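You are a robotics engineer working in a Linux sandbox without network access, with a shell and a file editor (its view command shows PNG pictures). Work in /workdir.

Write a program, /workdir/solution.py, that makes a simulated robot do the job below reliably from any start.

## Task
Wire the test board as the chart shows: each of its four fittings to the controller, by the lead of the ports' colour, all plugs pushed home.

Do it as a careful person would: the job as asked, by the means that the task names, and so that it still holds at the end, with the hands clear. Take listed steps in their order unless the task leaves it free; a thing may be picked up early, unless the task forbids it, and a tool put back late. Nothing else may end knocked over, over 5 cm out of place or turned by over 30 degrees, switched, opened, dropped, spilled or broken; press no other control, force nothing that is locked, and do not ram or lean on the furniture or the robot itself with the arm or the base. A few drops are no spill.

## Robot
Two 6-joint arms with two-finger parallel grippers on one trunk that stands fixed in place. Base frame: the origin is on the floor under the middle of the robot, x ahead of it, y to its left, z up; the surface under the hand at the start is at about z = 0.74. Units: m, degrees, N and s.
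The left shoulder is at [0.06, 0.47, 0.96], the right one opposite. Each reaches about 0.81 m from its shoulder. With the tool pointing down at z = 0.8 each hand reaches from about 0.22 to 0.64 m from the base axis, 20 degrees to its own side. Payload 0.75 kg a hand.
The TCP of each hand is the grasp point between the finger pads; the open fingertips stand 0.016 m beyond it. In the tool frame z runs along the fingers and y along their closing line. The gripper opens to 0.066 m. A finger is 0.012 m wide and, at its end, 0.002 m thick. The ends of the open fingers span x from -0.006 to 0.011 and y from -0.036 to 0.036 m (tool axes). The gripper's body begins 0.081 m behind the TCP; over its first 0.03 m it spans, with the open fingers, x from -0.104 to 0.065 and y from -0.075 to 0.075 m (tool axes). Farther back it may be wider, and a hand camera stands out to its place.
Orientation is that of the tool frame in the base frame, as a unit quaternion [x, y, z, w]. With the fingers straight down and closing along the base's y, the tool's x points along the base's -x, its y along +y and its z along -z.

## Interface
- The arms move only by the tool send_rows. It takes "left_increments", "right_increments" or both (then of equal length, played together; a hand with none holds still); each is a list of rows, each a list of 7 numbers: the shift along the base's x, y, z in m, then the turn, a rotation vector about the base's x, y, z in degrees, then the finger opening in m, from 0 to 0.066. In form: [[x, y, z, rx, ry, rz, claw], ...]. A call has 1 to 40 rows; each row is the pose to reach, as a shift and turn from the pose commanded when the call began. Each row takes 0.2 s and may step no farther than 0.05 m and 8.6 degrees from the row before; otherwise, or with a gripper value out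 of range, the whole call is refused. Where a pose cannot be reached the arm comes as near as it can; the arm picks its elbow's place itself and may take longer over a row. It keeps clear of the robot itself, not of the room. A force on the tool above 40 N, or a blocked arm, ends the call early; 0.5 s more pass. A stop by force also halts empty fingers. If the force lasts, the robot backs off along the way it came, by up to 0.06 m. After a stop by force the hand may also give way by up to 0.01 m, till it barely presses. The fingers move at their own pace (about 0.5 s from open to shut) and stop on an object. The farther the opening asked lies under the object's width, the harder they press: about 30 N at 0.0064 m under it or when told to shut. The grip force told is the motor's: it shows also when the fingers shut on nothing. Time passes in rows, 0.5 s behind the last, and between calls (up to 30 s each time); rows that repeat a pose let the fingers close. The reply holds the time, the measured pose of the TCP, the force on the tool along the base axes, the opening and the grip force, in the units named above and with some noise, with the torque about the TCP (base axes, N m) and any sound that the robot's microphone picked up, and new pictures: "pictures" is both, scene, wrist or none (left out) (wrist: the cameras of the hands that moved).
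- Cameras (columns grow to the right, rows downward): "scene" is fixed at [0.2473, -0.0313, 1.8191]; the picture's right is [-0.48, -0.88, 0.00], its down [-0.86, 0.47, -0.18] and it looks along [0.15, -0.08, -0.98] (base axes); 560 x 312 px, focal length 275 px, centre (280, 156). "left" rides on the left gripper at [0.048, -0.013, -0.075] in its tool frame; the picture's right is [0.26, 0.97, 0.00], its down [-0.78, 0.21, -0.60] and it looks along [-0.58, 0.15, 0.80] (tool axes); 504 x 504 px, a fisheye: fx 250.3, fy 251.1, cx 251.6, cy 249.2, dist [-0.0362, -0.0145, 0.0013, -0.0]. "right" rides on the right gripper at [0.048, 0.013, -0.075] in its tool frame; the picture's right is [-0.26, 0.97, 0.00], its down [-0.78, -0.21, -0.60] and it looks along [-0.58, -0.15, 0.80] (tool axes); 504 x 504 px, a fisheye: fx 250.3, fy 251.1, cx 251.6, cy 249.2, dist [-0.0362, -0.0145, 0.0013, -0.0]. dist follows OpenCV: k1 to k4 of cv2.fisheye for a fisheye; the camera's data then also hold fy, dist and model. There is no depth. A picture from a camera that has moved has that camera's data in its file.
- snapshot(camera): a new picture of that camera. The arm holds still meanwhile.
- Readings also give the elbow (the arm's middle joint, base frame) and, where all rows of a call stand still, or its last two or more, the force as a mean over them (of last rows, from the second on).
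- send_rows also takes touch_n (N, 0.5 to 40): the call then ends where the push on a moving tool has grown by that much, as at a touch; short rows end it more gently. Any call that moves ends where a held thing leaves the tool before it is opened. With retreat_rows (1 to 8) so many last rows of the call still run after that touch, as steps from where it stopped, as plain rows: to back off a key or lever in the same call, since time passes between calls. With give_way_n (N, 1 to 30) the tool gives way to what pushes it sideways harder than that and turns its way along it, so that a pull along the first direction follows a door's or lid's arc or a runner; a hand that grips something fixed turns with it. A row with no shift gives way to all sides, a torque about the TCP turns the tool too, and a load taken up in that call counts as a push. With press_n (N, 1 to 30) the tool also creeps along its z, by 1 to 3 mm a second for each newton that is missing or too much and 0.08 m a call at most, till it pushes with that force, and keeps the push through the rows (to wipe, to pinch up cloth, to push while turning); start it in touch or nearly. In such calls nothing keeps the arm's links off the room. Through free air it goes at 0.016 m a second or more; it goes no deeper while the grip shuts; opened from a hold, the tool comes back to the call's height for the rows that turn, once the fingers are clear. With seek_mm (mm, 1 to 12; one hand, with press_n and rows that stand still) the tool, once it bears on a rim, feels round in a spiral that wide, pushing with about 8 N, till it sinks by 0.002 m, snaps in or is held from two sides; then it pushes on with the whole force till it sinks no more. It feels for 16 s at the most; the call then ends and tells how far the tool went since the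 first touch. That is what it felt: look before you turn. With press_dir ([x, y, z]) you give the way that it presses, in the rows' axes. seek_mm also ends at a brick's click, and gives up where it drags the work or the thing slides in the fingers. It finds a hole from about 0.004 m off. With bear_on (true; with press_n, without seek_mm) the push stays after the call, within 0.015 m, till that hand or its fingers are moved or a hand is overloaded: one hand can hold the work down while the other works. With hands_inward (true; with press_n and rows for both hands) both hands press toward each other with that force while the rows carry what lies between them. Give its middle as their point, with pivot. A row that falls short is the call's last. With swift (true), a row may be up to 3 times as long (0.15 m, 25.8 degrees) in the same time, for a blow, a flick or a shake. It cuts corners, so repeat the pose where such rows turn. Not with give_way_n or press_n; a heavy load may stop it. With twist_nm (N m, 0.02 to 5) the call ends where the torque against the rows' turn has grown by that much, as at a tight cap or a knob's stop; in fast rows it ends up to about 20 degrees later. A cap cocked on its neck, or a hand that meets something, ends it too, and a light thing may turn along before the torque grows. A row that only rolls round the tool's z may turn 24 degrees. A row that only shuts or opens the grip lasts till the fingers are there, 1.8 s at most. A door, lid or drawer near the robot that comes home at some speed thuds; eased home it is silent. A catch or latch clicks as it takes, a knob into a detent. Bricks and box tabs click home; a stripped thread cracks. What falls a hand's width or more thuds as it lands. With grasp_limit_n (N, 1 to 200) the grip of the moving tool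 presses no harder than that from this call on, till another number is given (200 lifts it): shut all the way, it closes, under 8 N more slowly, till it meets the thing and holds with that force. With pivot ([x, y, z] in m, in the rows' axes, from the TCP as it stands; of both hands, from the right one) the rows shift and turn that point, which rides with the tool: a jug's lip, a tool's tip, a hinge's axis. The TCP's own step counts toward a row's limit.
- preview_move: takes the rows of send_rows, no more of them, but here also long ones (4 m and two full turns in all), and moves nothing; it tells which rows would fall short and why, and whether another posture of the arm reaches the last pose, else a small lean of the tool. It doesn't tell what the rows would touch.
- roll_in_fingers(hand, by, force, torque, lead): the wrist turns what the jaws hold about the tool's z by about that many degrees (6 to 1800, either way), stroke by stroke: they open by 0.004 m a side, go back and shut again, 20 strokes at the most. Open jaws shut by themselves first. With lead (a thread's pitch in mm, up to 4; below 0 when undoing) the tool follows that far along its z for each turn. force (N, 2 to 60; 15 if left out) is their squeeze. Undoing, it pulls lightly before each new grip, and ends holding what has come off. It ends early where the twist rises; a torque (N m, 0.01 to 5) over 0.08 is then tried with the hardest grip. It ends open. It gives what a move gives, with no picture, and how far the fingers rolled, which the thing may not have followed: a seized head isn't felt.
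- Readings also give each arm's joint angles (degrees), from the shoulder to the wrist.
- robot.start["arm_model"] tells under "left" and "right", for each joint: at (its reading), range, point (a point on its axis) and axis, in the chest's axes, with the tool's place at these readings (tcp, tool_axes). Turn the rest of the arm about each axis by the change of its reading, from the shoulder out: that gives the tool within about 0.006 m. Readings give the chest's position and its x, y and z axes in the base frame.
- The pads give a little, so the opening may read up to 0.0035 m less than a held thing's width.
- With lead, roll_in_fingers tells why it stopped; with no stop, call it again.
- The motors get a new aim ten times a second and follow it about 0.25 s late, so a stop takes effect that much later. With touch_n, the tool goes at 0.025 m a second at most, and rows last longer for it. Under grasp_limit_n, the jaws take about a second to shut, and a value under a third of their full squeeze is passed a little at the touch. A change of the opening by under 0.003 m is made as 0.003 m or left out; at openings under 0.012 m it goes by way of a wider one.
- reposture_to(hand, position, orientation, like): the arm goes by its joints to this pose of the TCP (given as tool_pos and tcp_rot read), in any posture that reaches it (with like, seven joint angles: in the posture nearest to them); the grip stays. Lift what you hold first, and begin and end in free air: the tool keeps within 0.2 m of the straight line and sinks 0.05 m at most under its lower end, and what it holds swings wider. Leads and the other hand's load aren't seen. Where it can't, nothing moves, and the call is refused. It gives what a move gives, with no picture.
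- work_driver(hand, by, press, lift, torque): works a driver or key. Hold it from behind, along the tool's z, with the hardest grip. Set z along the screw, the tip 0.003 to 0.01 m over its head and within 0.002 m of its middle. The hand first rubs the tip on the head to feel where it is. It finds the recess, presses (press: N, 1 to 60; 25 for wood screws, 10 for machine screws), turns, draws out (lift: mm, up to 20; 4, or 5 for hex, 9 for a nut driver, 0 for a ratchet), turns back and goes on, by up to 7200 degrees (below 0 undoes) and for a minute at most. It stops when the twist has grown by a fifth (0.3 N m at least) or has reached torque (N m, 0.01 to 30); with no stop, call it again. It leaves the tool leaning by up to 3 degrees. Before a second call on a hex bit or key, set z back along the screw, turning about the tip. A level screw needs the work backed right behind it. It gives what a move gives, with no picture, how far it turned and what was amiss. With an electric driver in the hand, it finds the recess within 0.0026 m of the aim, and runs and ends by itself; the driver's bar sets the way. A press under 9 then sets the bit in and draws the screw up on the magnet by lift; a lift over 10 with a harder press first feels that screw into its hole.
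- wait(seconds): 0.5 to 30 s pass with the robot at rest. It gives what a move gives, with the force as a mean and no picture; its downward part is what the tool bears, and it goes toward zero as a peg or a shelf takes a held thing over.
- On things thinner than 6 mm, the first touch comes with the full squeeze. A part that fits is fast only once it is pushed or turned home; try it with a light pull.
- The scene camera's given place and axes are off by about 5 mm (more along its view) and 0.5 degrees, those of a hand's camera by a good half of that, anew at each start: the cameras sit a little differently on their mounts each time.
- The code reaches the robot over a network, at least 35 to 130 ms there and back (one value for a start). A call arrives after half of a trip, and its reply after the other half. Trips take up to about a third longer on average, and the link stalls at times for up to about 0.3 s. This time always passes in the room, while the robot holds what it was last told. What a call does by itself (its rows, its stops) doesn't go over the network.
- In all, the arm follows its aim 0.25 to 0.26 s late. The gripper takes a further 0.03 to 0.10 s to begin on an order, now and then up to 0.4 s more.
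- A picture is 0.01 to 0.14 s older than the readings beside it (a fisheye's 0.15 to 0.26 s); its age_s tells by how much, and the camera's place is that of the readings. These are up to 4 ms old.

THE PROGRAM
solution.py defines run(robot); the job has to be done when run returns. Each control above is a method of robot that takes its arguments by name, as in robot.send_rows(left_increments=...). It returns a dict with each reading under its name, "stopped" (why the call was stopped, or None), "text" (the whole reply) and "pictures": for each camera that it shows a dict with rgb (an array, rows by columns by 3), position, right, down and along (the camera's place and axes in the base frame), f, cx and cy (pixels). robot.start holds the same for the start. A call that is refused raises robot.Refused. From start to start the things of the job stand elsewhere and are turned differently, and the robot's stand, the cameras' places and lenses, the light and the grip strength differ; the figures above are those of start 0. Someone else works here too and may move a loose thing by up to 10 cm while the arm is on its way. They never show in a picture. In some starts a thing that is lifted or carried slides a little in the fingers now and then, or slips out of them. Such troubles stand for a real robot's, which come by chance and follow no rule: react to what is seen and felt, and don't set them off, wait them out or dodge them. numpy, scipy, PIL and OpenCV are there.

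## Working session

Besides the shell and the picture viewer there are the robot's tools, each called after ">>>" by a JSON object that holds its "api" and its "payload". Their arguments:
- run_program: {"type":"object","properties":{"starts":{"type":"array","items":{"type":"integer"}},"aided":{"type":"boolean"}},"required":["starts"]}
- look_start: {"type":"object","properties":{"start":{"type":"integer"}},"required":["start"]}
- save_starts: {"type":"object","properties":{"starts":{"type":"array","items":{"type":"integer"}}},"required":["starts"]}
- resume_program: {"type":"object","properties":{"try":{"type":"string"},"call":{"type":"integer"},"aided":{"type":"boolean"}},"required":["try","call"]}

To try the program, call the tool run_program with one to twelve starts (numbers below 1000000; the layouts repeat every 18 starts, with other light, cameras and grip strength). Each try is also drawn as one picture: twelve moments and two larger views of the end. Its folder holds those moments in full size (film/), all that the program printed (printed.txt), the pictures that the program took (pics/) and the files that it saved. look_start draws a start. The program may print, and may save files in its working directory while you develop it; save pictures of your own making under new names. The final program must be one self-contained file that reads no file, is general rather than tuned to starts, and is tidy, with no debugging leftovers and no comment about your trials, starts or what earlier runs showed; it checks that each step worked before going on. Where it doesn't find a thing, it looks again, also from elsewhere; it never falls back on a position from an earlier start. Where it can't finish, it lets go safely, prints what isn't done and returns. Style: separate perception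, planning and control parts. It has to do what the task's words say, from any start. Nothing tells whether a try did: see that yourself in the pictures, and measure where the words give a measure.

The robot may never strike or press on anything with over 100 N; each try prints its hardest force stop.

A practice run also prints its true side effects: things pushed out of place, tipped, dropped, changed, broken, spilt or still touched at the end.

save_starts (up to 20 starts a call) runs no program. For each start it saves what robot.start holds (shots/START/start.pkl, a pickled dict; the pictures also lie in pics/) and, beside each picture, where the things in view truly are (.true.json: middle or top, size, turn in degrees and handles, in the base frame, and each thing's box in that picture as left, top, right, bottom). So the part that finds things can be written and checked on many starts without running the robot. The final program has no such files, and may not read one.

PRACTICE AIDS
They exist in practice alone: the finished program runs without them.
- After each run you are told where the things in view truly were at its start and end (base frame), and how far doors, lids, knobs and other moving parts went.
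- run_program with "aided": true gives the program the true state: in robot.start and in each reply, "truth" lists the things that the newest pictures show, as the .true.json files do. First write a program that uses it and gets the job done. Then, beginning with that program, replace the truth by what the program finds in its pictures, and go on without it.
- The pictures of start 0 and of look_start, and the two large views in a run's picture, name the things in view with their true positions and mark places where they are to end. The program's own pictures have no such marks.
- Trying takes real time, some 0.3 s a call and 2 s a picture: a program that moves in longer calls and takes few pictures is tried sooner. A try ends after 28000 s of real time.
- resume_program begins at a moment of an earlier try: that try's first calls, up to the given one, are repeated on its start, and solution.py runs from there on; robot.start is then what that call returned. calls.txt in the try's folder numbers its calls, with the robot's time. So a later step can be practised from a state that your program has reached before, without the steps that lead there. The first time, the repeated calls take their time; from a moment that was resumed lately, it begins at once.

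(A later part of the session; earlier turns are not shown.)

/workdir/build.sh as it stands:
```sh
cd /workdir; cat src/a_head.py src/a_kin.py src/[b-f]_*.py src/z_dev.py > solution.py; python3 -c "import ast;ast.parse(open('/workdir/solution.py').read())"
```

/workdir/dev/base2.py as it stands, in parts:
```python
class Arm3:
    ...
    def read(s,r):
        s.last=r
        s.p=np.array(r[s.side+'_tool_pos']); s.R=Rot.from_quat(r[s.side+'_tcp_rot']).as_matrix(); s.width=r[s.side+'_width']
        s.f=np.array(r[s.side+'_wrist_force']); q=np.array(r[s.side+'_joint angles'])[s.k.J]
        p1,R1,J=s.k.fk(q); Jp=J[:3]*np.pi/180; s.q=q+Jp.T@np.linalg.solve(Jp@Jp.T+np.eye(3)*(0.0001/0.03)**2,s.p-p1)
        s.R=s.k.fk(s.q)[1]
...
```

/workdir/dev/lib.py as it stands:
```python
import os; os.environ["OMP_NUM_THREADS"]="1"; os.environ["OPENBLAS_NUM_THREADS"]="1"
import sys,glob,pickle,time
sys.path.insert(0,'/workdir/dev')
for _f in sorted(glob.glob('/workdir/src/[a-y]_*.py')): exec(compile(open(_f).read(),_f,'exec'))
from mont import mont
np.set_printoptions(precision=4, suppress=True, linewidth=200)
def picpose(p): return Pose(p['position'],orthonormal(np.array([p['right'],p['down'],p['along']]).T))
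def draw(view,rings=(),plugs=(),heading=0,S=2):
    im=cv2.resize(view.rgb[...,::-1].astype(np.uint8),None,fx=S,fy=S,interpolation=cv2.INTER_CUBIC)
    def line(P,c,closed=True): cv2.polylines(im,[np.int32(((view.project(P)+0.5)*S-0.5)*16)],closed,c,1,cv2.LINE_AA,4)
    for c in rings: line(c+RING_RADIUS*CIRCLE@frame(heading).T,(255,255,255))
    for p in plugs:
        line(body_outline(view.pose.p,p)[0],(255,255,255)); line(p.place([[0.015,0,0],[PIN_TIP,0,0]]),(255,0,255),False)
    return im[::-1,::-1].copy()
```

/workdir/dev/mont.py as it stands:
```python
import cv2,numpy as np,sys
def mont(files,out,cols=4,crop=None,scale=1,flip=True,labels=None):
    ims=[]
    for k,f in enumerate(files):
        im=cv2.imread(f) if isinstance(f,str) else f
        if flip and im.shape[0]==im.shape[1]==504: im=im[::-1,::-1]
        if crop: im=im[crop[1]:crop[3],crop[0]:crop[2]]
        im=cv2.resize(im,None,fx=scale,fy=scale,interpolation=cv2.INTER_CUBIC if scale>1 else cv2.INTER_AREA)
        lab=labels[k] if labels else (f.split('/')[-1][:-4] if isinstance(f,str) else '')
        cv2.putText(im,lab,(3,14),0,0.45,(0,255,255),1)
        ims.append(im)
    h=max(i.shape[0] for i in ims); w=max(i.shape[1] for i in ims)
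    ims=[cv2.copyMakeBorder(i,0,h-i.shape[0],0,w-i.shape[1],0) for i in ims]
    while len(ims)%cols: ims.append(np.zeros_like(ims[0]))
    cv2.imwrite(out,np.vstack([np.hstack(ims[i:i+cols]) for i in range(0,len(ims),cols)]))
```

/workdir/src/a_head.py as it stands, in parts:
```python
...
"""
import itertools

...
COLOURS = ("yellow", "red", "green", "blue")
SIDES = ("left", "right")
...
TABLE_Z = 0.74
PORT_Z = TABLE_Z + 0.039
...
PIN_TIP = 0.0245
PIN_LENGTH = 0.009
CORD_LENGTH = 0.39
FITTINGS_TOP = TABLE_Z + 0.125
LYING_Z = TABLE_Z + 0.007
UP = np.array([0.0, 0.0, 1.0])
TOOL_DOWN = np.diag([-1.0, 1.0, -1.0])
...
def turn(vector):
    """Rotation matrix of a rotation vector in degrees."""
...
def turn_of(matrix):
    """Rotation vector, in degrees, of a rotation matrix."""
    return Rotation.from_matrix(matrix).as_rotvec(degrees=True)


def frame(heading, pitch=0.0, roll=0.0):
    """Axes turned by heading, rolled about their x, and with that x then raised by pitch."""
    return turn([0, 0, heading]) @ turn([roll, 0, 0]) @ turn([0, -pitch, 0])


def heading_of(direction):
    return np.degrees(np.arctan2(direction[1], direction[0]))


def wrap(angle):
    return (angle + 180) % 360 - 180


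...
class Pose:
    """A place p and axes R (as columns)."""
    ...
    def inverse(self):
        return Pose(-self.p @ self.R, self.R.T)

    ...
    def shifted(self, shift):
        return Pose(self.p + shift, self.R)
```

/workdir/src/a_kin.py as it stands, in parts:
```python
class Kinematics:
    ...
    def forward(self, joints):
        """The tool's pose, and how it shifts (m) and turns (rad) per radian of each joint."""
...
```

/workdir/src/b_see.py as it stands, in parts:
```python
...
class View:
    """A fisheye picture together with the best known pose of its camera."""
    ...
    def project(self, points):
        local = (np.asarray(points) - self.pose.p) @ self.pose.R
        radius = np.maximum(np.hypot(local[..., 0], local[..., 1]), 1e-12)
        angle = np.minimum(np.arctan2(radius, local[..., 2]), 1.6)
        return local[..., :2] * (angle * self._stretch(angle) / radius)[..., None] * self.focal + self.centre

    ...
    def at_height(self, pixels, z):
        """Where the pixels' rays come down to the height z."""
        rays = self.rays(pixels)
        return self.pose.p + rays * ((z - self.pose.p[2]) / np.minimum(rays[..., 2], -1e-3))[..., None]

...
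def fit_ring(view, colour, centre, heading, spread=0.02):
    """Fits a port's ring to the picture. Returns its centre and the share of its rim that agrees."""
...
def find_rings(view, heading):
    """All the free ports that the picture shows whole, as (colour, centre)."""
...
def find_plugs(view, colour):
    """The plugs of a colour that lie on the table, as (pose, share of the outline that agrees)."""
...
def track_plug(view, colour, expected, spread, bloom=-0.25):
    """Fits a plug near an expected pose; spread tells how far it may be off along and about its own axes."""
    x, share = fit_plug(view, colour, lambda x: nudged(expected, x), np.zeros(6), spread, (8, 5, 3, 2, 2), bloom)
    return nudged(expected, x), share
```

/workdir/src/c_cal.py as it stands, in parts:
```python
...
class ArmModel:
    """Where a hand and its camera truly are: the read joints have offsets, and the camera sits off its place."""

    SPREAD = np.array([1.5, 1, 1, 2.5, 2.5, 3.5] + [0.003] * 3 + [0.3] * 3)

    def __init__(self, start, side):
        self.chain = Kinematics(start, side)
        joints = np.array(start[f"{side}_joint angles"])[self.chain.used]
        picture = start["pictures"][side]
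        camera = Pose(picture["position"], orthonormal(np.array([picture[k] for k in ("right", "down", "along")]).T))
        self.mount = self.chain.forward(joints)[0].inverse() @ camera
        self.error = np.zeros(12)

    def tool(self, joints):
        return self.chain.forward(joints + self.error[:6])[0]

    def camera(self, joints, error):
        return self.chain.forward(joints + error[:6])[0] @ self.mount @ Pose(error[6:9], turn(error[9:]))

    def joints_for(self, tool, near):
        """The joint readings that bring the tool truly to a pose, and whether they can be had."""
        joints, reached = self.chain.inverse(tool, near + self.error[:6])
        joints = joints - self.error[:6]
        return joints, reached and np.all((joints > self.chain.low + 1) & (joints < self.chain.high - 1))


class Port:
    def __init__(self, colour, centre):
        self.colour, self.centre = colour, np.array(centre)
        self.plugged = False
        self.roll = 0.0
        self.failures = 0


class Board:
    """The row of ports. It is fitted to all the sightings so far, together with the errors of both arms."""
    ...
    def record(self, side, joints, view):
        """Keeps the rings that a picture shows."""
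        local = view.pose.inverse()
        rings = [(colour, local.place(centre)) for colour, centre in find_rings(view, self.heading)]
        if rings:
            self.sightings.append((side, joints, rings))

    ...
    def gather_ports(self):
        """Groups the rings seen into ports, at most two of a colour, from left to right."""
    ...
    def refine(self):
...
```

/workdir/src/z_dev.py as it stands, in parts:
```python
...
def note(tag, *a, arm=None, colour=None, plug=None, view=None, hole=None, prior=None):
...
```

View /workdir/tmp/a.png

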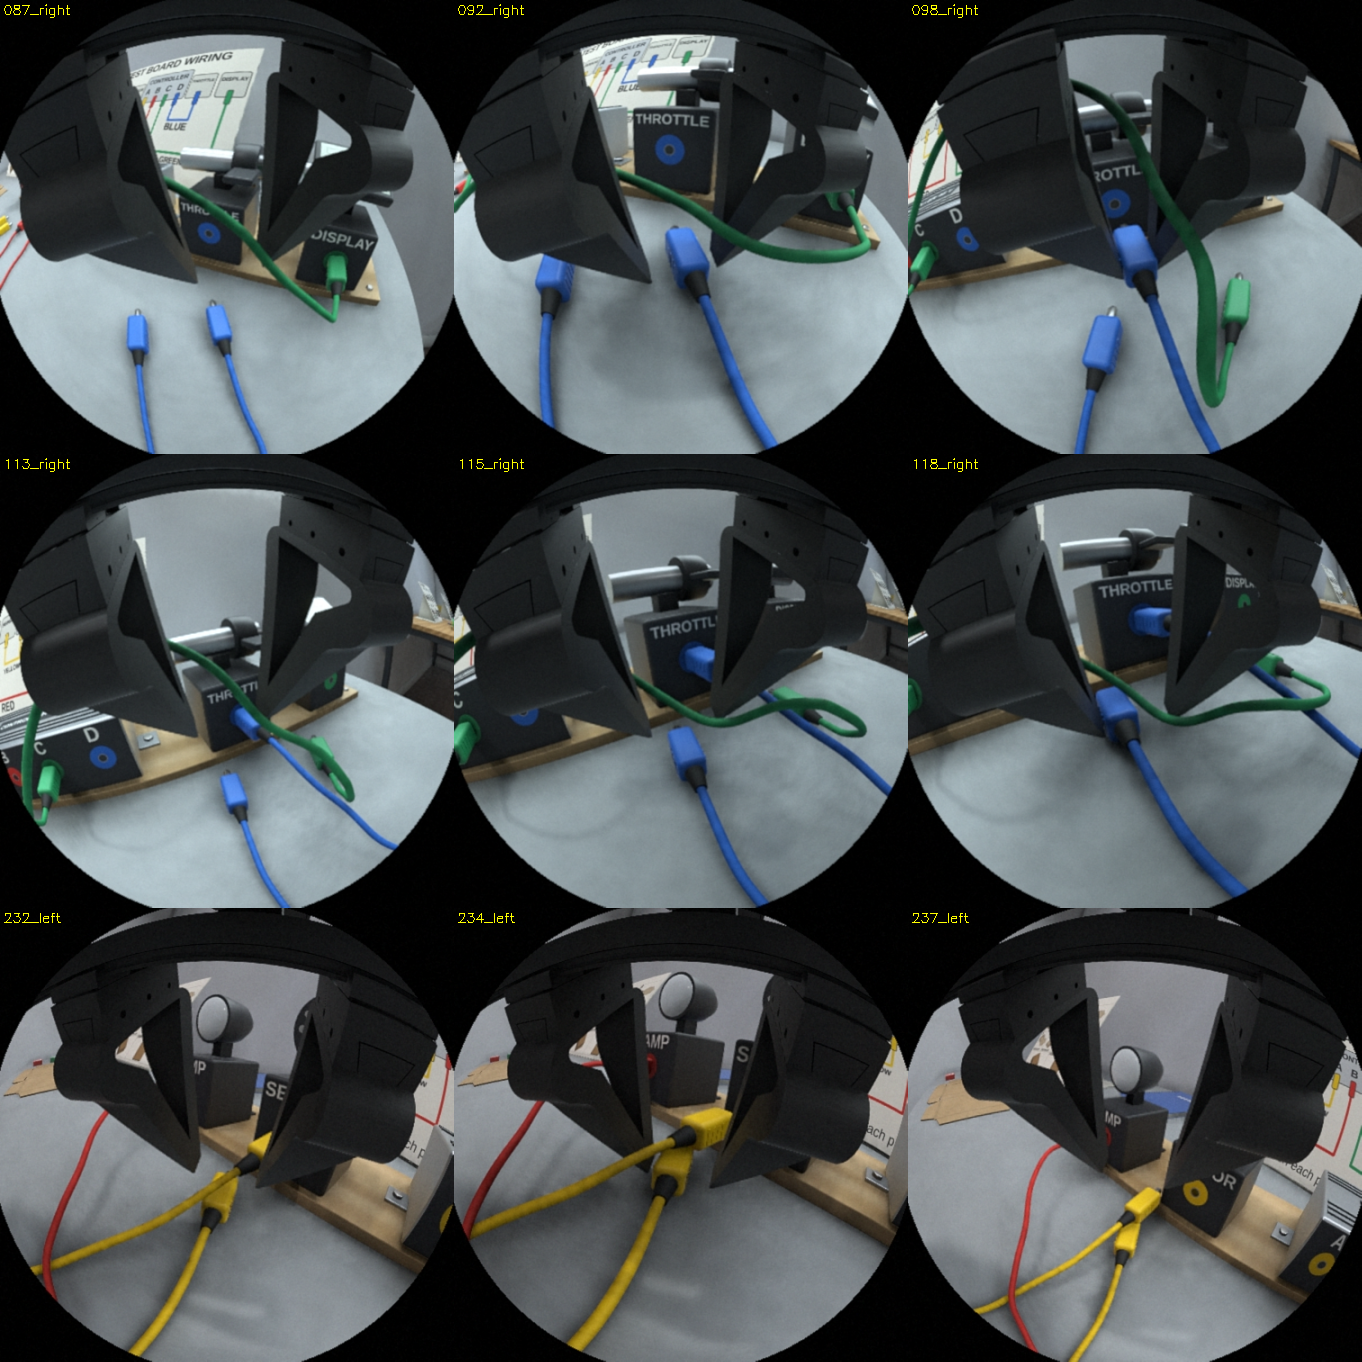

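```bash
cd /workdir; ls shots/0/pics; python3 - <<'E'
import json,glob
print(open('shots/0/pics/000_left.true.json').read()[:1500])
E
grep -l "true.json" dev/*.py
```

```text
000_left.json
000_left.png
000_left.true.json
000_right.json
000_right.png
000_right.true.json
000_scene.json
000_scene.png
000_scene.true.json
{"time_s": 0.0, "things": [{"name": "red lead", "centre": [0.363, 0.045, 0.743], "corners": [[0.297, 0.065, 0.742], [0.295, 0.013, 0.742], [0.457, 0.027, 0.747], [0.45, 0.087, 0.747]], "top_z": 0.747, "box": [172, 72, 241, 203]}, {"name": "red plug", "centre": [0.473, 0.09, 0.747], "size": [0.014, 0.014, 0.05], "yaw": -82.0, "tilt": 90, "foot_top_z": [0.74, 0.754], "box": [215, 200, 227, 233]}, {"name": "red plug", "centre": [0.481, 0.03, 0.747], "size": [0.014, 0.014, 0.05], "yaw": -82.0, "tilt": 90, "foot_top_z": [0.74, 0.754], "box": [173, 196, 185, 229]}, {"name": "yellow lead", "centre": [0.379, 0.177, 0.743], "corners": [[0.303, 0.17, 0.742], [0.465, 0.132, 0.747], [0.474, 0.191, 0.747], [0.313, 0.21, 0.742]], "top_z": 0.747, "box": [250, 112, 348, 234]}, {"name": "yellow plug", "centre": [0.497, 0.188, 0.747], "size": [0.014, 0.014, 0.05], "yaw": -99.0, "tilt": 90, "foot_top_z": [0.74, 0.754], "box": [271, 231, 290, 258]}, {"name": "yellow plug", "centre": [0.488, 0.128, 0.747], "size": [0.014, 0.014, 0.05], "yaw": -99.0, "tilt": 90, "foot_top_z": [0.74, 0.754], "box": [236, 216, 253, 245]}, {"name": "blue lead", "centre": [0.349, -0.213, 0.743], "corners": [[0.273, -0.215, 0.742], [0.429, -0.267, 0.747], [0.445, -0.209, 0.747], [0.288, -0.173, 0.742]], "top_z": 0.747, "box": [15, 46, 97, 182]}, {"name": "blue plug", "centre": [0.451, -0.273, 0.747], "size": [0.014, 0.014, 0.05], "yaw": -106.0, "tilt": 90, "foot_top_z": [0.74, 0.754], "box": [20, 155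, 35, 186]}, {"name
dev/t8.py
dev/u7.py
```

```bash
cd /workdir; cat dev/u7.py | head -40; ls shots; ls tmp | head -50
```

```text
from lib import *
import json
OFF=np.array([.30,.19,.075,.025,-.025,-.075,-.19,-.30]); CO=['red','yellow','yellow','red','green','blue','blue','green']
LAY={}
for st in range(18):
    S=pickle.load(open(f'shots/{st}/start.pkl','rb')); T={}
    for f in glob.glob(f'shots/{st}/pics/*.true.json'):
        j=json.load(open(f)); j=j if isinstance(j,list) else j.get('things',j)
        for t in j:
            if 'plug' in t['name']: T[tuple(t['centre'])]=t
    R=[x for s in SIDES for x in find_rings(View(S['pictures'][s],picpose(S['pictures'][s])),0)]
    ys=np.array([c[1]-OFF[k] for col,c in R for k in range(8) if CO[k]==col])
    yc=max(np.arange(-.2,.3,.005),key=lambda y:np.sum(np.exp(-((ys-y)/.02)**2))) if R else np.nan
    xc=np.median([c[0] for _,c in R]) if R else np.nan
    P=sorted(T.values(),key=lambda t:(COLOURS.index(t['name'].split()[0]),-t['centre'][1]))
    print(st,len(R),'%.3f %.3f |'%(xc,yc),' '.join('%s%d,%d,%d'%(t['name'][0],t['centre'][0]*1000,t['centre'][1]*1000,t['yaw']+90) for t in P))
    LAY[st]=(xc,yc,P)
pickle.dump(LAY,open('tmp/lay.pkl','wb'))
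0
1
10
11
12
13
14
15
16
17
2
3
4
5
6
7
8
9
a.png
ba.pkl
ba2.pkl
d1.png
d12.png
d4.png
d7.png
det.pkl
fa.pkl
lay.pkl
m.png
obs.pkl
s0_left.png
s0_right.png
s0_scene.png
scenes.png
w.png
```

```bash
cd /workdir; python3 dev/u7.py
```

```text
0 1 0.530 -0.050 | y497,188,-9 y488,128,-9 r473,90,8 r481,30,8 g441,-107,-24 g417,-161,-24 b468,-216,-16 b451,-273,-16
1 2 0.538 0.060 | y442,279,26 y468,225,26 r472,132,4 r476,72,4 g402,39,14 g416,-19,14 b505,-101,-8 b496,-160,-8
2 2 0.548 -0.035 | y502,243,-33 y469,193,-33 r449,86,-29 r421,33,-29 g492,-27,7 g499,-86,7 b508,-248,3 b511,-307,3
3 0 nan nan | y442,358,-11 y430,299,-11 r442,167,-15 r427,109,-15 g434,7,22 g457,-48,22 b421,-146,-10 b410,-205,-10
4 0 nan nan | y401,273,-6 y394,213,-6 r433,161,26 r460,107,26 g419,28,35 g454,-21,35 b397,-165,34 b431,-215,34
5 2 0.493 -0.085 | y452,111,-29 y423,59,-29 r433,-40,5 r438,-100,5 g429,-178,11 g440,-237,11 b450,-305,-11 b439,-364,-11
6 0 nan nan | y434,261,1 y436,201,1 r450,15,18 r469,-42,18 g390,-43,15 g406,-101,16 b385,-208,6 b391,-267,6
7 0 nan nan | y438,410,-21 y417,354,-21 r406,204,-5 r400,144,-5 g421,36,-11 g409,-23,-11 b421,-142,-21 b399,-198,-21
8 0 nan nan | y413,329,39 y450,282,39 r366,63,35 r402,14,36 g395,-49,-5 g381,-105,-8 b410,-148,2 b412,-208,2
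9 1 0.478 0.050 | y466,236,-3 y462,176,-3 r420,65,9 r430,6,9 g455,-84,-8 g447,-143,-8 b445,-287,-19 b425,-344,-19
10 0 nan nan | y399,284,-3 y397,224,-3 r420,69,37 r449,16,38 g427,-28,-2 g424,-86,-6 b442,-164,-28 b414,-217,-28
11 0 nan nan | y383,246,-24 y359,191,-24 r425,148,-11 r414,89,-11 g422,-46,27 g450,-99,27 b463,-182,0 b464,-242,0
12 0 nan nan | y393,218,-35 y359,169,-35 r352,51,31 r383,-1,31 g439,-89,-5 g435,-148,-5 b426,-223,27 b453,-277,27
13 0 nan nan | y371,242,-33 y338,192,-33 r384,83,-19 r364,26,-19 g425,-58,-17 b455,-266,7 b462,-325,7
14 0 nan nan | y446,189,0 y446,129,0 r436,54,-19 r417,-3,-19 g454,-94,7 g461,-154,7 b453,-190,9 b463,-249,9
15 2 0.562 0.050 | y356,256,22 y379,201,22 r456,138,25 r485,84,35 g404,60,-12 g409,-20,-9 b458,-98,-35 b424,-149,-33
16 0 nan nan | y400,423,32 y428,371,28 r451,228,-22 r430,172,-26 g436,90,12 g448,31,12 b442,-136,-33 b409,-186,-33
17 2 0.541 0.050 | y481,275,-17 y464,218,-17 r460,139,-3 r457,79,-3 g492,-1,-12 g479,-60,-12 b440,-168,-28 b412,-221,-28
```

```bash
cd /workdir; cp -r src tmp/src_v1; sed -i 's/^import itertools/import functools\nimport itertools/' src/a_head.py
cat > src/d_plan.py <<'E'
# ---------------------------------------------------------------- planning: grips and postures

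TIP_HEIGHT = 0.0115  # the TCP stands this far above the middle of a plug when the fingertips touch the table
HAND_HULL = np.array([[x, y, -0.081] for x in (-0.104, 0.065) for y in (-0.075, 0.075)]
                     + [[0.065, y, -0.065] for y in (-0.03, 0.03)])
PITCHES = (10, 15, 20, 25, 30, 35, 40)
RELAY_PITCHES = (-10, 0, 10, 20, 30)


class Grip:
    """How the hand stands to a plug that it takes: pitched forward, and a little rolled or swung."""

    def __init__(self, pitch, roll=0.0, swing=0.0):
        self.pitch, self.roll, self.swing = pitch, roll, swing

    def tool(self, plug):
        R = frame(heading_of(plug.R[:, 0]) + self.swing, self.pitch, self.roll) @ TOOL_DOWN
        return Pose(plug.p + R[:, 2] * TIP_HEIGHT / R[2, 2], R)

    def held(self):
        """The plug in the tool's frame, once the shut fingers have squared it."""
        origin = Pose(np.zeros(3), np.eye(3))
        return Grip(self.pitch).tool(origin).inverse()


def posture_cost(model, board, tool):
    """How awkward a pose is for an arm: stretched, with a straight wrist or close to things. inf: impossible."""
    hull = tool.place(HAND_HULL)
    room = min(np.min(np.maximum(board.gap(hull), hull[:, 2] - FITTINGS_TOP)), hull[:, 2].min() - TABLE_Z - 0.01)
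    wrist = tool.p - 0.2 * tool.R[:, 2] - model.chain.points[1]
    if room < 0 or np.linalg.norm(wrist) > 0.62:
        return np.inf
    (_, shoulder, elbow, forearm, bend, spin), reached = model.joints_for(tool)
    if not reached or shoulder > 66 or elbow < 25 or bend < 14 or abs(forearm) > 95 or abs(spin) > 168:
        return np.inf
    excess = np.array([(shoulder - 50) / 8, (30 - bend) / 8, (abs(forearm) - 55) / 20, (0.012 - room) / 0.006])
    return np.sum(np.maximum(excess, 0) ** 2)


def best_grips(model, board, plug, pitches):
    """For each pitch that can take the plug, the least cost and its grip."""
    grips = []
    leans = sorted(((roll / 6) ** 2 + (swing / 8) ** 2, roll, swing)
                   for roll in (0, -7, 7, -14, 14) for swing in (0, -12, 12))
    for pitch in pitches:
        best = (np.inf, None)
        for extra, roll, swing in leans:
            if extra < best[0]:
                grip = Grip(pitch, roll, swing)
                cost = extra + posture_cost(model, board, grip.tool(plug))
                if cost < best[0]:
                    best = (cost, grip)
        if best[1]:
            grips.append(best)
    return grips


def best_roll(model, board, port, held):
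    """The least cost of seating a held plug, and the roll about its round pin that it takes."""
    best = (np.inf, 0.0)
    for roll in (0, -8, 8, -16, 16, -24, 24):
        extra = (roll / 14) ** 2
        if extra < best[0]:
            poses = [board.seat(port, standoff, roll) @ held.inverse() for standoff in (-PIN_LENGTH - 0.01, 0.03)]
            best = min(best, (extra + max(posture_cost(model, board, pose) for pose in poses), roll))
    return best


def plan_transfer(models, board, plug, port):
    """The least cost of bringing a plug to a port in one go, with the arm and the grip."""
    best = (np.inf, None, None)
    for side, model in models.items():
        for cost, grip in best_grips(model, board, plug, PITCHES):
            cost += ((grip.pitch - 25) / 12) ** 2
            if cost < best[0]:
                cost += best_roll(model, board, port, grip.held())[0]
                if cost < best[0]:
                    best = (cost, side, grip)
    return best


def best_spot(model, board, held, spots):
    """The least cost of laying a held plug down, and the one of the rated spots that has it."""
    best = (np.inf, None)
    for cost, spot in spots:
        if cost < best[0]:
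            cost += posture_cost(model, board, spot @ held.inverse())
            if cost < best[0]:
                best = (cost, spot)
    return best


def plan_relay(models, board, plug, spots):
    """The least cost of moving a plug to one of the rated spots, with the arm and the grip."""
    best = (np.inf, None, None)
    for side, model in models.items():
        for cost, grip in best_grips(model, board, plug, RELAY_PITCHES):
            cost += ((grip.pitch - 20) / 20) ** 2
            if cost < best[0]:
                cost += best_spot(model, board, grip.held(), spots)[0]
                if cost < best[0]:
                    best = (cost, side, grip)
    return best


# ---------------------------------------------------------------- planning: the order, and the cords

PLUG_LINE = np.array([[x, 0, 0] for x in (0.02, 0.01, 0, -0.01, -0.02)])
FINGER_ROOM = np.array([[x, y, 0] for x in (-0.025, -0.01, 0.005) for y in (-0.024, -0.012, 0, 0.012, 0.024)])
APPROACH_ROOM = np.array([[x, 0, 0] for x in (0, -0.015, -0.03, -0.045)])


def cord_course(ends):
    """Points along the likely course of a lead from one plug to the other, or of its start if only one is known."""
    if len(ends) < 2:
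        return np.array([end.place([x, 0, 0]) for end in ends for x in np.arange(0.02, -0.08, -0.01)]).reshape(-1, 3)
    one, other = ends
    first, last = one.place([-0.026, 0, 0]), other.place([-0.026, 0, 0])
    t = np.linspace(0, 1, 50)[:, None]
    for bow in np.arange(0.02, 0.4, 0.02):
        course = ((1 - t) ** 3 * first + 3 * (1 - t) ** 2 * t * (first - bow * one.R[:, 0])
                  + 3 * (1 - t) * t ** 2 * (last - bow * other.R[:, 0]) + t ** 3 * last)
        if np.linalg.norm(np.diff(course, axis=0), axis=1).sum() > CORD_LENGTH:
            break
    return np.vstack([one.place(PLUG_LINE), course, other.place(PLUG_LINE[::-1])])


def crowding(points, course, width=0.016):
    """1 where the course runs through the points as seen from above, falling off toward 0 beside them."""
    gaps = np.linalg.norm(points[:, None, :2] - course[:, :2], axis=-1)
    return np.exp(-(gaps.min(initial=1.0) / width) ** 2)


class Lead:
    """One state of a lead: its loose plugs, the ports it is in and those still free, and the states that can follow."""

    def __init__(self, board, loose, taken, free):
        self.board, self.loose, self.taken, self.free = board, loose, taken, free
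        self.ends = [board.seat(port) for port in taken] + loose
        self.course = cord_course(self.ends)
        self.steps = [(plug, port, Lead(board, [p for p in loose if p is not plug], taken + [port],
                                        [p for p in free if p is not port]))
                      for plug in loose for port in free]

    @classmethod
    def of(cls, board, loose, colour):
        ports = [port for port in board.ports if port.colour == colour]
        return cls(board, sorted(loose[colour], key=lambda plug: -plug.p[1]),
                   [port for port in ports if port.plugged], [port for port in ports if not port.plugged])

    def spans(self, port):
        """Whether the lead is in at both ends, with the port between them."""
        return len(self.taken) == 2 and np.prod([p.centre[1] - port.centre[1] for p in self.taken]) < 0

    def cover(self, plug):
        """How much this lead is in the way of the fingers at a lying plug, its own or another's."""
        if plug in self.ends and not self.taken:
            return 0.0
        course = self.course[:len(self.course) // 2] if plug in self.ends else self.course
        return (4 if self.taken else 0.5) * crowding(plug.place(FINGER_ROOM), course)

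    @functools.cache
    def hindrance(self, plug, port):
        """How much this lead hinders bringing a plug, its own or another's, to a port."""
        seat = self.board.seat(port)
        cost = self.cover(plug)
        if plug not in self.ends:
            arched = any(self.spans(p) for p in self.board.ports)
            crossing = bool(self.taken) * crowding(seat.place(APPROACH_ROOM), self.course)
            return cost + 6 * self.spans(port) + arched + crossing
        if len(self.loose) == 2:
            twisted = self.loose.index(plug) != self.free.index(port)
            other = self.loose[1 - self.loose.index(plug)]
            cost += 10 * twisted + (np.linalg.norm(seat.p - other.p) / 0.24) ** 4
        return cost


def rank_transfers(board, loose):
    """The (cost, plug, port) that may come next, by the cost of the best whole order that begins with them."""

    def options(leads):
        for i, lead in enumerate(leads):
            for plug, port, after in lead.steps:
                cost = sum(other.hindrance(plug, port) for other in leads)
                yield cost + least(leads[:i] + (after,) + leads[i + 1:]), plug, port

    @functools.cache
    def least(leads):
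        return min((option[0] for option in options(leads)), default=0.0)

    first = options(tuple(Lead.of(board, loose, colour) for colour in COLOURS))
    return sorted(first, key=lambda option: option[0] + 2 * option[2].failures)


def rate_spots(board, loose, port, headings=(0,)):
    """Places on the table for the plug meant for a port, which is no longer among the loose ones, as (cost, pose)."""
    leads = [Lead.of(board, loose, colour) for colour in COLOURS]
    own = leads[COLOURS.index(port.colour)]
    lying = np.array([plug.place(PLUG_LINE) for lead in leads for plug in lead.loose]).reshape(-1, 3)
    spots = []
    for gap, aside, heading in itertools.product((0.08, 0.11, 0.14), np.arange(-0.2, 0.21, 0.02), headings):
        place = port.centre + frame(board.heading) @ [-gap, aside, 0]
        spot = Pose([*place[:2], LYING_Z], frame(board.heading + heading))
        cost = (aside / 0.12) ** 2 + ((gap - 0.09) / 0.05) ** 2 + (heading / 25) ** 2
        cost += sum(lead.cover(spot) for lead in leads) + 8 * crowding(spot.place(FINGER_ROOM), lying)
        cost += sum((np.linalg.norm(spot.p - end.p) / 0.26) ** 6 for end in own.ends)
        spots.append((cost, spot))
    return sorted(spots, key=lambda rated: rated[0])

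E
python3 - <<'E'
s=open('/workdir/src/c_cal.py').read()
s=s.replace('''    def joints_for(self, tool, near):
        """The joint readings that bring the tool truly to a pose, and whether they can be had."""
        joints, reached = self.chain.inverse(tool, near + self.error[:6])
''','''    def joints_for(self, tool):
        """The joint readings that bring the tool truly to a pose in the usual posture, and whether they can be had."""
        joints, reached = self.chain.inverse(tool, self.USUAL_JOINTS)
        if joints[4] < 0:
            flipped = np.r_[joints[:3], wrap(joints[3] + 180), -joints[4], wrap(joints[5] + 180)]
            joints, reached = self.chain.inverse(tool, flipped)
''')
s=s.replace('''[0.3] * 3)
''','''[0.3] * 3)
    USUAL_JOINTS = np.array([40.0, 25, 75, 0, 55, 40])
''',1)
open('/workdir/src/c_cal.py','w').write(s)
E
cat > src/e_arm.py <<'E'
# ---------------------------------------------------------------- control

class Setback(Exception):
    """A step did not work; the job goes on from a fresh look."""


class Arm:
    """Moves one hand to true poses, making up for the friction and the give of its joints."""

    FRICTION = np.array([0.3, 0.72, 0.5, 0.17, 0.15, 0.2])  # degrees by which a moving joint trails its command
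    STIFFNESS = np.array([75, 210, 225, 50, 80, 30])  # N m per radian

    def __init__(self, robot, side):
        self.robot, self.side = robot, side
        self.sign = 1 if side == "left" else -1
        self.model = ArmModel(robot.start, side)
        self.lag = np.zeros(6)  # by how much the commanded joints lead the read ones
        self.pops = []  # where the hand was whenever a plug was heard coming out
        self._read(robot.start)
        self.opening = min(self.width, 0.066)

    def _read(self, reply):
        joints = np.array(reply[f"{self.side}_joint angles"])[self.model.chain.used]
        tool, slope = self.model.chain.forward(joints)
        shift = np.radians(slope[:3])
        rounding = np.linalg.solve(shift @ shift.T + 1e-5 * np.eye(3), reply[f"{self.side}_tool_pos"] - tool.p)
        self.joints = joints + shift.T @ rounding
        self.width = reply[f"{self.side}_width"]
        self.heard = str(reply.get("heard") or "")
        self.stopped = reply["stopped"]
        if "pop" in self.heard:
            self.pops.append(self.tool.p)

    @property
    def tool(self):
        return self.model.tool(self.joints)

    def _call(self, control, **arguments):
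        try:
            self._read(control(**arguments))
        except self.robot.Refused as refusal:
            raise Setback(f"the {self.side} hand was refused a move: {refusal}") from None

    def _command(self, last, path=(), holds=1):
        """Commands the poses of the path and then the joints given, in rows that are short enough."""
        command = self.model.chain.forward(self.joints + self.lag)[0]
        rows = [np.zeros(6)]
        for pose in [*path, self.model.chain.forward(last)[0]]:
            row = np.r_[pose.p - command.p, turn_of(pose.R @ command.R.T)]
            step = row - rows[-1]
            parts = int(max(np.linalg.norm(step[:3]) / 0.04, np.linalg.norm(step[3:]) / 7.5)) + 1
            rows += list(np.linspace(rows[-1], row, parts + 1)[1:])
        rows = [[*map(float, row), float(self.opening)] for row in rows[1:] + rows[-1:] * holds]
        self._call(self.robot.send_rows, **{f"{self.side}_increments": rows})
        self.lag = np.zeros(6) if self.stopped else last - self.joints

    def _target(self, goal):
        joints, reached = self.model.joints_for(goal)
        if not reached:
            raise Setback(f"the {self.side} hand does not reach {goal.p.round(3)}")
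        return joints

    def move(self, goal, step=0.03, touching=False):
        """Goes straight to a pose; touching tells that the hand may meet something on the way."""
        chain, target, before = self.model.chain, self._target(goal), self.joints
        way = np.clip((target - before) / 0.06, -1, 1)
        lag = self.FRICTION * way + 0.5 * (1 - np.abs(way)) * np.clip(self.lag, -self.FRICTION, self.FRICTION)
        first, last = before + lag, target + lag
        coarse = [chain.forward(joints)[0] for joints in np.linspace(first, last, 9)]
        fastest = 8 * max(np.linalg.norm(turn_of(b.R @ a.R.T)) for a, b in zip(coarse, coarse[1:]))
        count = int(np.clip(np.ceil(max(np.linalg.norm(coarse[-1].p - coarse[0].p) / step, fastest / 6)), 2, 36))
        path = [Pose(place, chain.forward(joints)[0].R) for place, joints
                in zip(np.linspace(coarse[0].p, coarse[-1].p, count + 1), np.linspace(first, last, count + 1))]
        self._command(last, path[1:-1])
        if self.stopped:
            raise Setback(f"the {self.side} hand was stopped: {self.stopped}")
        if np.abs(self.lag).max() > 20:
            self.reposture(goal)
        elif not touching:
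            moved = self.joints - before
            self.lag = np.where(np.abs(moved) > 0.2, 0.3 * self.lag + 0.7 * self.FRICTION * np.sign(moved), self.lag)
            self.lag = np.clip(self.lag, -1.2 * self.FRICTION, 1.2 * self.FRICTION)

    def settle(self, goal, tolerance, **options):
        """Goes to a pose in free air and corrects until the readings agree."""
        for _ in range(3):
            self.move(goal, **options)
            if np.linalg.norm(self.tool.p - goal.p) < tolerance:
                break

    def reposture(self, goal):
        """Goes to a pose in free air by the joints, which brings a flipped wrist back to the usual posture."""
        target = self._target(goal)
        read = self.model.chain.forward(target)[0]
        like = np.zeros(7)
        like[self.model.chain.used] = target
        self._call(self.robot.reposture_to, hand=self.side, position=read.p.tolist(),
                   orientation=Rotation.from_matrix(read.R).as_quat().tolist(), like=like.tolist())
        self.lag = np.clip(target - self.joints, -self.FRICTION, self.FRICTION)

    def lean(self, goal, point, axis, force):
        """Aims at a pose, with the joints leading by what it takes to push along the axis at that point."""
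        target = self._target(goal)
        slope = self.model.chain.forward(target + self.model.error[:6])[1]
        way = np.clip(np.linalg.solve(slope, np.r_[axis, 0, 0, 0]) / 0.3, -1, 1)
        torque = slope.T @ np.r_[axis, np.cross(point - goal.p, axis)] * force
        last = target + self.FRICTION * way + np.degrees(torque / self.STIFFNESS)
        self._command(last, [self.model.chain.forward((self.joints + self.lag + last) / 2)[0]])

    def relax(self):
        """Takes the command back to where the hand stands, so that it no longer pushes."""
        self._command(self.joints, [self.model.chain.forward(self.joints + share * self.lag)[0] for share in (0.6, 0.3)])

    def fingers(self, opening):
        self.opening = opening
        self._command(self.joints + self.lag, holds=3)

    def look(self):
        picture = self.robot.snapshot(camera=self.side)["pictures"][self.side]
        return View(picture, self.model.camera(self.joints, self.model.error))

E
cat > src/f_job.py <<'E'

# ---------------------------------------------------------------- the job

# Where a hand looks from: x, y (toward its own side), z, heading (toward its own side), pitch.
SURVEY = [(0.36, 0.36, 0.92, 0, 15), (0.38, 0.24, 0.87, 20, 18), (0.36, 0.15, 0.93, -20, 14),
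          (0.38, 0.06, 0.87, 15, 25), (0.35, -0.03, 0.90, -10, 25)]
CLOSER_SURVEY = [(0.40, y, 0.86, 0, 18) for y in (0.33, 0.24, 0.15, 0.06)] + [(0.39, -0.02, 0.86, -5, 30)]
PARKED = (0.28, 0.42, 0.97, 0, 10)
TRAVEL_Z = TABLE_Z + 0.13
CARRY_Z = TABLE_Z + 0.085
OPENING = 0.028
AIMS = [(0, 0), (0, 0.002), (0, -0.002)]  # where to try a hole, beside and above its seen middle


class Job:
    def __init__(self, robot):
        self.arms = {side: Arm(robot, side) for side in SIDES}
        self.models = {side: arm.model for side, arm in self.arms.items()}
        self.board = Board(self.models)
        self.loose = {colour: [] for colour in COLOURS}
        self.parked = set()

    # ------------------------------------------------------------ getting about

    @staticmethod
    def station(arm, x, y, z, heading, pitch):
        return Pose([x, arm.sign * y, z], frame(arm.sign * heading, pitch) @ TOOL_DOWN)

    @staticmethod
    def rise(arm):
        """Draws the empty fingers out of whatever they stand in, and goes up to where they meet nothing."""
        if arm.tool.p[2] < PORT_Z + 0.025:
            arm.move(arm.tool.shifted(-0.03 * arm.tool.R[:, 2]), step=0.01, touching=True)
        if arm.tool.p[2] < TRAVEL_Z - 0.015:
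            arm.move(Pose([*arm.tool.p[:2], TRAVEL_Z], arm.tool.R), step=0.02)

    def park(self, arm):
        if arm.side not in self.parked:
            self.rise(arm)
            arm.move(self.station(arm, *PARKED))
            self.parked.add(arm.side)

    def use(self, side):
        """The arm of that side, raised, with the other one out of its way."""
        for arm in self.arms.values():
            if arm.side != side:
                self.park(arm)
        self.parked.discard(side)
        self.rise(self.arms[side])
        return self.arms[side]

    def look(self, arm):
        view = arm.look()
        self.board.record(arm.side, arm.joints, view)
        return view

    # ------------------------------------------------------------ finding things

    def missing(self, colour):
        """How many loose plugs of a colour are not on the map."""
        return sum(port.colour == colour and not port.plugged for port in self.board.ports) - len(self.loose[colour])

    def note_plugs(self, view):
        """Takes the loose plugs that a picture shows into the map, in place of the longest unseen."""
        for colour in COLOURS:
            found = [plug for plug, _ in find_plugs(view, colour)]
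            for plug in sorted(found, key=lambda plug: -np.linalg.norm(plug.p - view.pose.p)):
                distance = np.linalg.norm(plug.p - view.pose.p)
                if distance > 0.33 or abs(plug.p[2] - LYING_Z) > 0.012 + 0.04 * distance:
                    continue
                plug = Pose(view.at_height(view.project(plug.p), LYING_Z), plug.R)
                if self.board.gap(plug.p) > 0.005:
                    self.loose[colour].sort(key=lambda known: -np.linalg.norm(known.p - plug.p))
                    if self.loose[colour] and (self.missing(colour) <= 0
                                               or np.linalg.norm(self.loose[colour][-1].p - plug.p) < 0.018):
                        self.loose[colour].pop()
                    if self.missing(colour) > 0:
                        self.loose[colour].append(plug)

    def survey(self):
        """Finds the eight ports, learns the arms' errors from them, and maps the plugs."""
        views = []
        for stations in (SURVEY, CLOSER_SURVEY):
            for side in SIDES:
                arm = self.use(side)
                for station in stations:
                    arm.move(self.station(arm, *station))
                    views.append((arm.model, arm.joints, self.look(arm)))
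            self.board.gather_ports()
            if len(self.board.ports) == 2 * len(COLOURS):
                break
        if not self.board.ports:
            raise Setback("no port is to be seen")
        self.board.refine()
        for model, joints, view in views:
            view.pose = model.camera(joints, model.error)
            self.note_plugs(view)

    def search(self):
        """Looks over the table again until a loose plug is known for every free port."""
        for side, station in itertools.product(SIDES, SURVEY):
            if not any(self.missing(colour) for colour in COLOURS):
                return
            arm = self.use(side)
            arm.move(self.station(arm, *station))
            self.note_plugs(self.look(arm))
            note("SEARCH", side, station, [self.missing(c) for c in COLOURS])

    def check_port(self, view, port):
        """Tells from a picture whether a port holds its plug."""
        seat = self.board.seat(port, roll=port.roll)
        plug, share = track_plug(view, port.colour, seat, [0.002, 0.002, 0.002, 4, 1, 1])
        rings = [centre for colour, centre in find_rings(view, self.board.heading) if colour == port.colour]
        bare = any(np.linalg.norm(centre - port.centre) < 0.02 for centre in rings)
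        note("check", port.colour, share, ((plug.p - seat.p) * 1000).round(1), bare, view=view, prior=seat)
        return share > 0.3 and not bare

    def inspect(self, ports):
        """Looks at plugged ports from close by, and marks those whose plug is gone."""
        for side in SIDES:
            for port in ports:
                if port.plugged and port.side == side:
                    arm = self.use(side)
                    place = port.centre - 0.07 * self.board.axis
                    arm.opening = 0.06
                    arm.move(Pose([*place[:2], TRAVEL_Z], frame(self.board.heading, 15) @ TOOL_DOWN))
                    view = self.look(arm)
                    port.plugged = self.check_port(view, port)
                    self.note_plugs(view)

    # ------------------------------------------------------------ one plug

    def pick(self, arm, colour, plug, grip):
        """Takes a plug off the table and returns its pose in the tool's frame; None if it lies elsewhere by now."""
        hover = grip.tool(plug).shifted(0.075 * UP - 0.015 * plug.R[:, 0])
        arm.opening = OPENING
        arm.move(Pose([*hover.p[:2], TRAVEL_Z], hover.R))
        arm.move(hover)
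        self.loose[colour].remove(plug)
        self.note_plugs(self.look(arm))
        same = [p for p in self.loose[colour]
                if np.linalg.norm(p.p - plug.p) < 0.02 and p.R[:, 0] @ plug.R[:, 0] > np.cos(np.radians(15))]
        if not same:
            note("MOVED", colour)
            return None
        plug = same[0]
        for height in (0.025, 0.0):
            if height:
                arm.settle(grip.tool(plug).shifted(height * UP), 0.0015, step=0.02)
            else:
                arm.move(grip.tool(plug).shifted(-0.001 * UP), step=0.006, touching=True)
            view = arm.look(); prior = plug
            plug, share = track_plug(view, colour, plug, [0.003, 0.003, 0.003, 1, 1, 5])
            note("pick", height, share, arm=arm, colour=colour, plug=plug, view=view, prior=prior)
            if share < 0.5:
                raise Setback(f"the {colour} plug is no longer where it was")
        self.loose[colour].remove(same[0])
        lying = arm.tool.inverse() @ plug
        arm.fingers(0)
        if not 0.0115 < arm.width < 0.015:
            raise Setback(f"the fingers shut to {arm.width:.4f} m, which is not a plug")
        held = Pose(lying.p * [1, 0, 1], grip.held().R @ turn([0, turn_of(grip.held().R.T @ lying.R)[1], 0]))
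        note("held", (lying.p * 1000).round(1), turn_of(grip.held().R.T @ lying.R).round(1), arm.width)
        tool = arm.tool
        back = max(0.01, 0.08 - self.board.gap(tool.p))
        arm.move(Pose([*(tool.p - back * self.board.axis)[:2], CARRY_Z], tool.R), step=0.015)
        return self.measure_held(arm, arm.look(), colour, held)

    def measure_held(self, arm, view, colour, held):
        if arm.width < 0.01:
            raise Setback(f"the {colour} plug slipped out of the fingers")
        plug, share = track_plug(view, colour, arm.tool @ held, [0.0015, 0.0015, 0.0015, 0.05, 0.05, 0.05], 0.0)
        note("inhand", share, (held.inverse() @ arm.tool.inverse() @ plug).p.round(4) * 1000,
             arm=arm, colour=colour, plug=plug, view=view, prior=arm.tool @ held)
        if share < 0.5:
            raise Setback(f"the {colour} plug does not sit in the fingers as it should")
        return arm.tool.inverse() @ plug

    def push_home(self, arm, hole, held, roll):
        """Feeds the pin into a hole and pushes ever harder while it sticks. Tells whether the plug snapped in."""
        axis = self.board.axis

        def offset():
            return (arm.tool @ held).place([PIN_TIP, 0, 0]) - hole.centre

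        def lean(depth, force):
            goal = self.board.seat(hole, -depth, roll) @ held.inverse()
            arm.lean(goal.shifted(trim), hole.centre, axis, force)

        trim = np.zeros(3)
        arm.move(self.board.seat(hole, 0.012, roll) @ held.inverse(), step=0.008)
        for depth in (-0.009, -0.0065, -0.004, -0.002):
            lean(depth, 0)
            trim -= 0.6 * np.clip(offset() - depth * axis, -0.003, 0.003)
            note("near", (offset() * 1000).round(1))
        note("before", (offset() * 1000).round(1), arm=arm, colour=hole.colour, plug=arm.tool @ held)
        force, depth = 0, offset() @ axis
        for _ in range(20):
            lean(depth + 0.002, force)
            before, depth = depth, offset() @ axis
            note("step", force, (offset() * 1000).round(1))
            if depth - before < 0.0012:
                force += 3
            if "snap" in arm.heard or arm.stopped or force > (24 if depth > 0.002 else 9) or depth > 0.016:
                break
        snapped = "snap" in arm.heard
        note("push", (offset() * 1000).round(1), arm.heard, force, arm.stopped, arm=arm, colour=hole.colour, plug=arm.tool @ held)
        arm.relax()
        return snapped or "snap" in arm.heard

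    def insert(self, arm, port, held):
        """Carries the held plug to its port and pushes it home. Returns its pose in the hand if it did not go in."""
        board, colour = self.board, port.colour
        cost, roll = best_roll(arm.model, board, port, held)
        if cost == np.inf:
            return held
        arm.move((board.seat(port, 0.05, roll) @ held.inverse()).shifted(0.035 * UP), step=0.02)
        standing_off = board.seat(port, 0.032, roll) @ held.inverse()
        arm.settle(standing_off, 0.002, step=0.008)
        for aim in AIMS:
            view = arm.look()
            held = self.measure_held(arm, view, colour, held)
            centre, share = fit_ring(view, colour, port.centre, board.heading, [0.0004, 0.003, 0.003])
            note("ring", share, ((centre - port.centre) * 1000).round(1), hole=port.centre)
            hole = Port(colour, (centre if share > 0.4 else port.centre) + frame(board.heading) @ [0, *aim])
            if self.push_home(arm, hole, held, roll):
                port.plugged, port.roll, port.side = True, roll, arm.side
                return None
            arm.move(standing_off, step=0.005, touching=True)
        port.failures += 1
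        return held

    def lay_down(self, arm, colour, held, spots):
        """Lays the held plug on the best free spot that the arm reaches."""
        cost, spot = best_spot(arm.model, self.board, held, spots)
        if spot is None:
            raise Setback(f"there is no place to lay the {colour} plug down")
        note("LAY", spot.p, heading_of(spot.R[:, 0]), cost)
        tool = spot @ held.inverse()
        arm.move(Pose([*arm.tool.p[:2], CARRY_Z], arm.tool.R), step=0.015)
        arm.move(Pose([*tool.p[:2], CARRY_Z], tool.R), step=0.02)
        arm.move(tool.shifted(0.001 * UP), step=0.008, touching=True)
        self.loose[colour].append(spot)

    def let_go(self, arm):
        """Opens the fingers, backs off and looks at where things lie now."""
        arm.fingers(OPENING)
        self.rise(arm)
        view = self.look(arm)
        self.note_plugs(view)
        return view

    # ------------------------------------------------------------ all of them

    def choose(self):
        """The next move: a plug, its port, the side and the grip, and whether the plug can go there in one go."""
        ranked = rank_transfers(self.board, self.loose)
        for order, plug, port in ranked:
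            cost, side, grip = plan_transfer(self.models, self.board, plug, port)
            direct = cost < 12
            if not direct:
                others = {colour: [p for p in plugs if p is not plug] for colour, plugs in self.loose.items()}
                spots = rate_spots(self.board, others, port, (0, -30, 30, -60, 60))
                relay = plan_relay(self.models, self.board, plug, spots)
                direct = cost < relay[0] + 10
                if not direct:
                    cost, side, grip = relay
            if side:
                note("PLAN", port.colour, plug.p.round(3), round(heading_of(plug.R[:, 0])), "to", port.centre.round(3), side,
                     *vars(grip).values(), round(cost, 1), "order", round(order, 1), direct)
                return plug, port, side, grip, direct
        raise Setback("no loose plug is within reach")

    def transfer(self):
        self.board.refine()
        plug, port, side, grip, direct = self.choose()
        arm = self.use(side)
        try:
            held = self.pick(arm, port.colour, plug, grip)
            if held and direct:
                held = self.insert(arm, port, held)
            if held:
                spots = rate_spots(self.board, self.loose, port, (0, -30, 30, -60, 60))
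                self.lay_down(arm, port.colour, held, spots)
        except Setback:
            port.failures += 1
            raise
        finally:
            if arm.opening == 0:
                view = self.let_go(arm)
        if port.plugged:
            port.plugged = self.check_port(view, port)

    def wire(self):
        self.survey()
        ports, checked = self.board.ports, False
        for _ in range(24):
            try:
                if any(arm.pops for arm in self.arms.values()) or all(port.plugged for port in ports):
                    for arm in self.arms.values():
                        arm.pops.clear()
                    self.inspect(ports)
                    if all(port.plugged for port in ports):
                        break
                self.search()
                self.transfer()
            except Setback as setback:
                note("SETBACK", str(setback)[:80])
                print("setback:", setback)
        for arm in self.arms.values():
            self.park(arm)
        print("not plugged:", [port.colour for port in self.board.ports if not port.plugged])


def run(robot):
    Job(robot).wire()
E
python3 - <<'E'
s=open('/workdir/src/c_cal.py').read()
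s=s.replace('''        self.roll = 0.0
        self.failures''','''        self.roll, self.side = 0.0, None  # how its plug was put in, and by which arm
        self.failures''')
open('/workdir/src/c_cal.py','w').write(s)
E
sh build.sh
cat > dev/w1.py <<'E'
from lib import *
LAY=pickle.load(open('tmp/lay.pkl','rb'))
OFF=np.array([.30,.19,.075,.025,-.025,-.075,-.19,-.30]); CO=['red','yellow','yellow','red','green','blue','blue','green']
KN={0:(.545,-.05),1:(.545,.06),2:(.545,-.035),4:(.495,.012),5:(.495,-.085),7:(.495,.12),9:(.495,.05),15:(.545,.05),17:(.545,.05)}
for st,(xc,yc) in KN.items():
    S=pickle.load(open(f'shots/{st}/start.pkl','rb')); models={s:ArmModel(S,s) for s in SIDES}; b=Board(models)
    b.ports=[Port(c,[xc,yc+o,PORT_Z]) for c,o in zip(CO,OFF)]
    loose={c:[Pose(t['centre'],frame(t['yaw']+90)) for t in LAY[st][2] if t['name'].startswith(c)] for c in COLOURS}
    out=[];t0=time.time()
    for k in range(8):
        r=rank_transfers(b,loose); o,plug,port=r[0]; c,side,g=plan_transfer(models,b,plug,port)
        out.append('%s%d(%.1f|%s%s %.0f)'%(port.colour[0],b.ports.index(port),o,(side or '-')[0],g and g.pitch,c)); port.plugged=True; loose[port.colour].remove(plug)
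    print(st,' '.join(out),'%.1fs'%(time.time()-t0))
E
python3 dev/w1.py
```

```text
0 g4(8.7|r30 0) r3(8.6|r35 4) y2(8.5|l30 1) y1(5.8|l25 1) b5(5.8|r25 0) b6(5.1|r20 0) r0(5.1|l25 0) g7(4.7|r20 1) 4.1s
1 y2(8.7|l25 0) y1(8.4|l20 0) r3(8.4|l25 0) g7(8.4|r20 0) b5(5.7|r30 2) b6(5.5|r25 0) r0(5.5|l25 1) g4(1.0|l30 1) 3.3s
2 b5(10.8|r25 1) g4(10.3|r30 1) r3(10.3|l25 3) y2(10.2|l20 4) y1(9.6|l20 2) b6(9.6|r20 2) r0(9.6|l25 1) g7(8.8|r25 1) 4.7s
4 g7(9.6|r25 0) b5(6.3|r20 3) b6(6.1|r15 3) g4(6.0|r30 1) r3(6.0|l25 0) y2(4.9|l15 1) y1(3.4|l15 2) r0(2.3|l25 1) 3.8s
5 r0(10.5|l25 3) y2(7.4|l25 1) y1(7.3|l25 1) r3(7.3|r25 0) g4(7.3|r25 1) b5(6.2|r25 1) b6(4.6|r25 4) g7(3.6|r20 3) 3.2s
7 y1(6.0|l15 7) b6(6.0|r25 0) g4(5.9|l25 0) r0(5.8|l15 2) y2(3.7|l15 6) b5(1.9|r30 3) g7(1.9|r25 0) r3(1.2|l25 0) 4.3s
9 y1(8.7|l25 2) y2(8.7|l25 0) r3(8.7|l25 1) b5(8.7|r25 1) g7(5.3|r25 0) b6(5.1|r25 1) r0(5.1|l25 1) g4(1.1|r30 2) 2.9s
15 b5(11.9|r30 1) b6(11.7|r25 0) g4(11.7|l30 1) r3(11.1|l25 2) y2(10.8|l25 0) y1(10.0|l20 0) r0(10.0|l25 1) g7(6.2|r20 0) 4.5s
17 g4(8.0|l35 2) r0(8.0|l20 1) y2(6.1|l20 2) y1(5.9|l20 2) b5(5.9|r30 1) b6(5.0|r25 0) g7(5.0|r25 1) r3(1.5|l30 0) 3.8s
```

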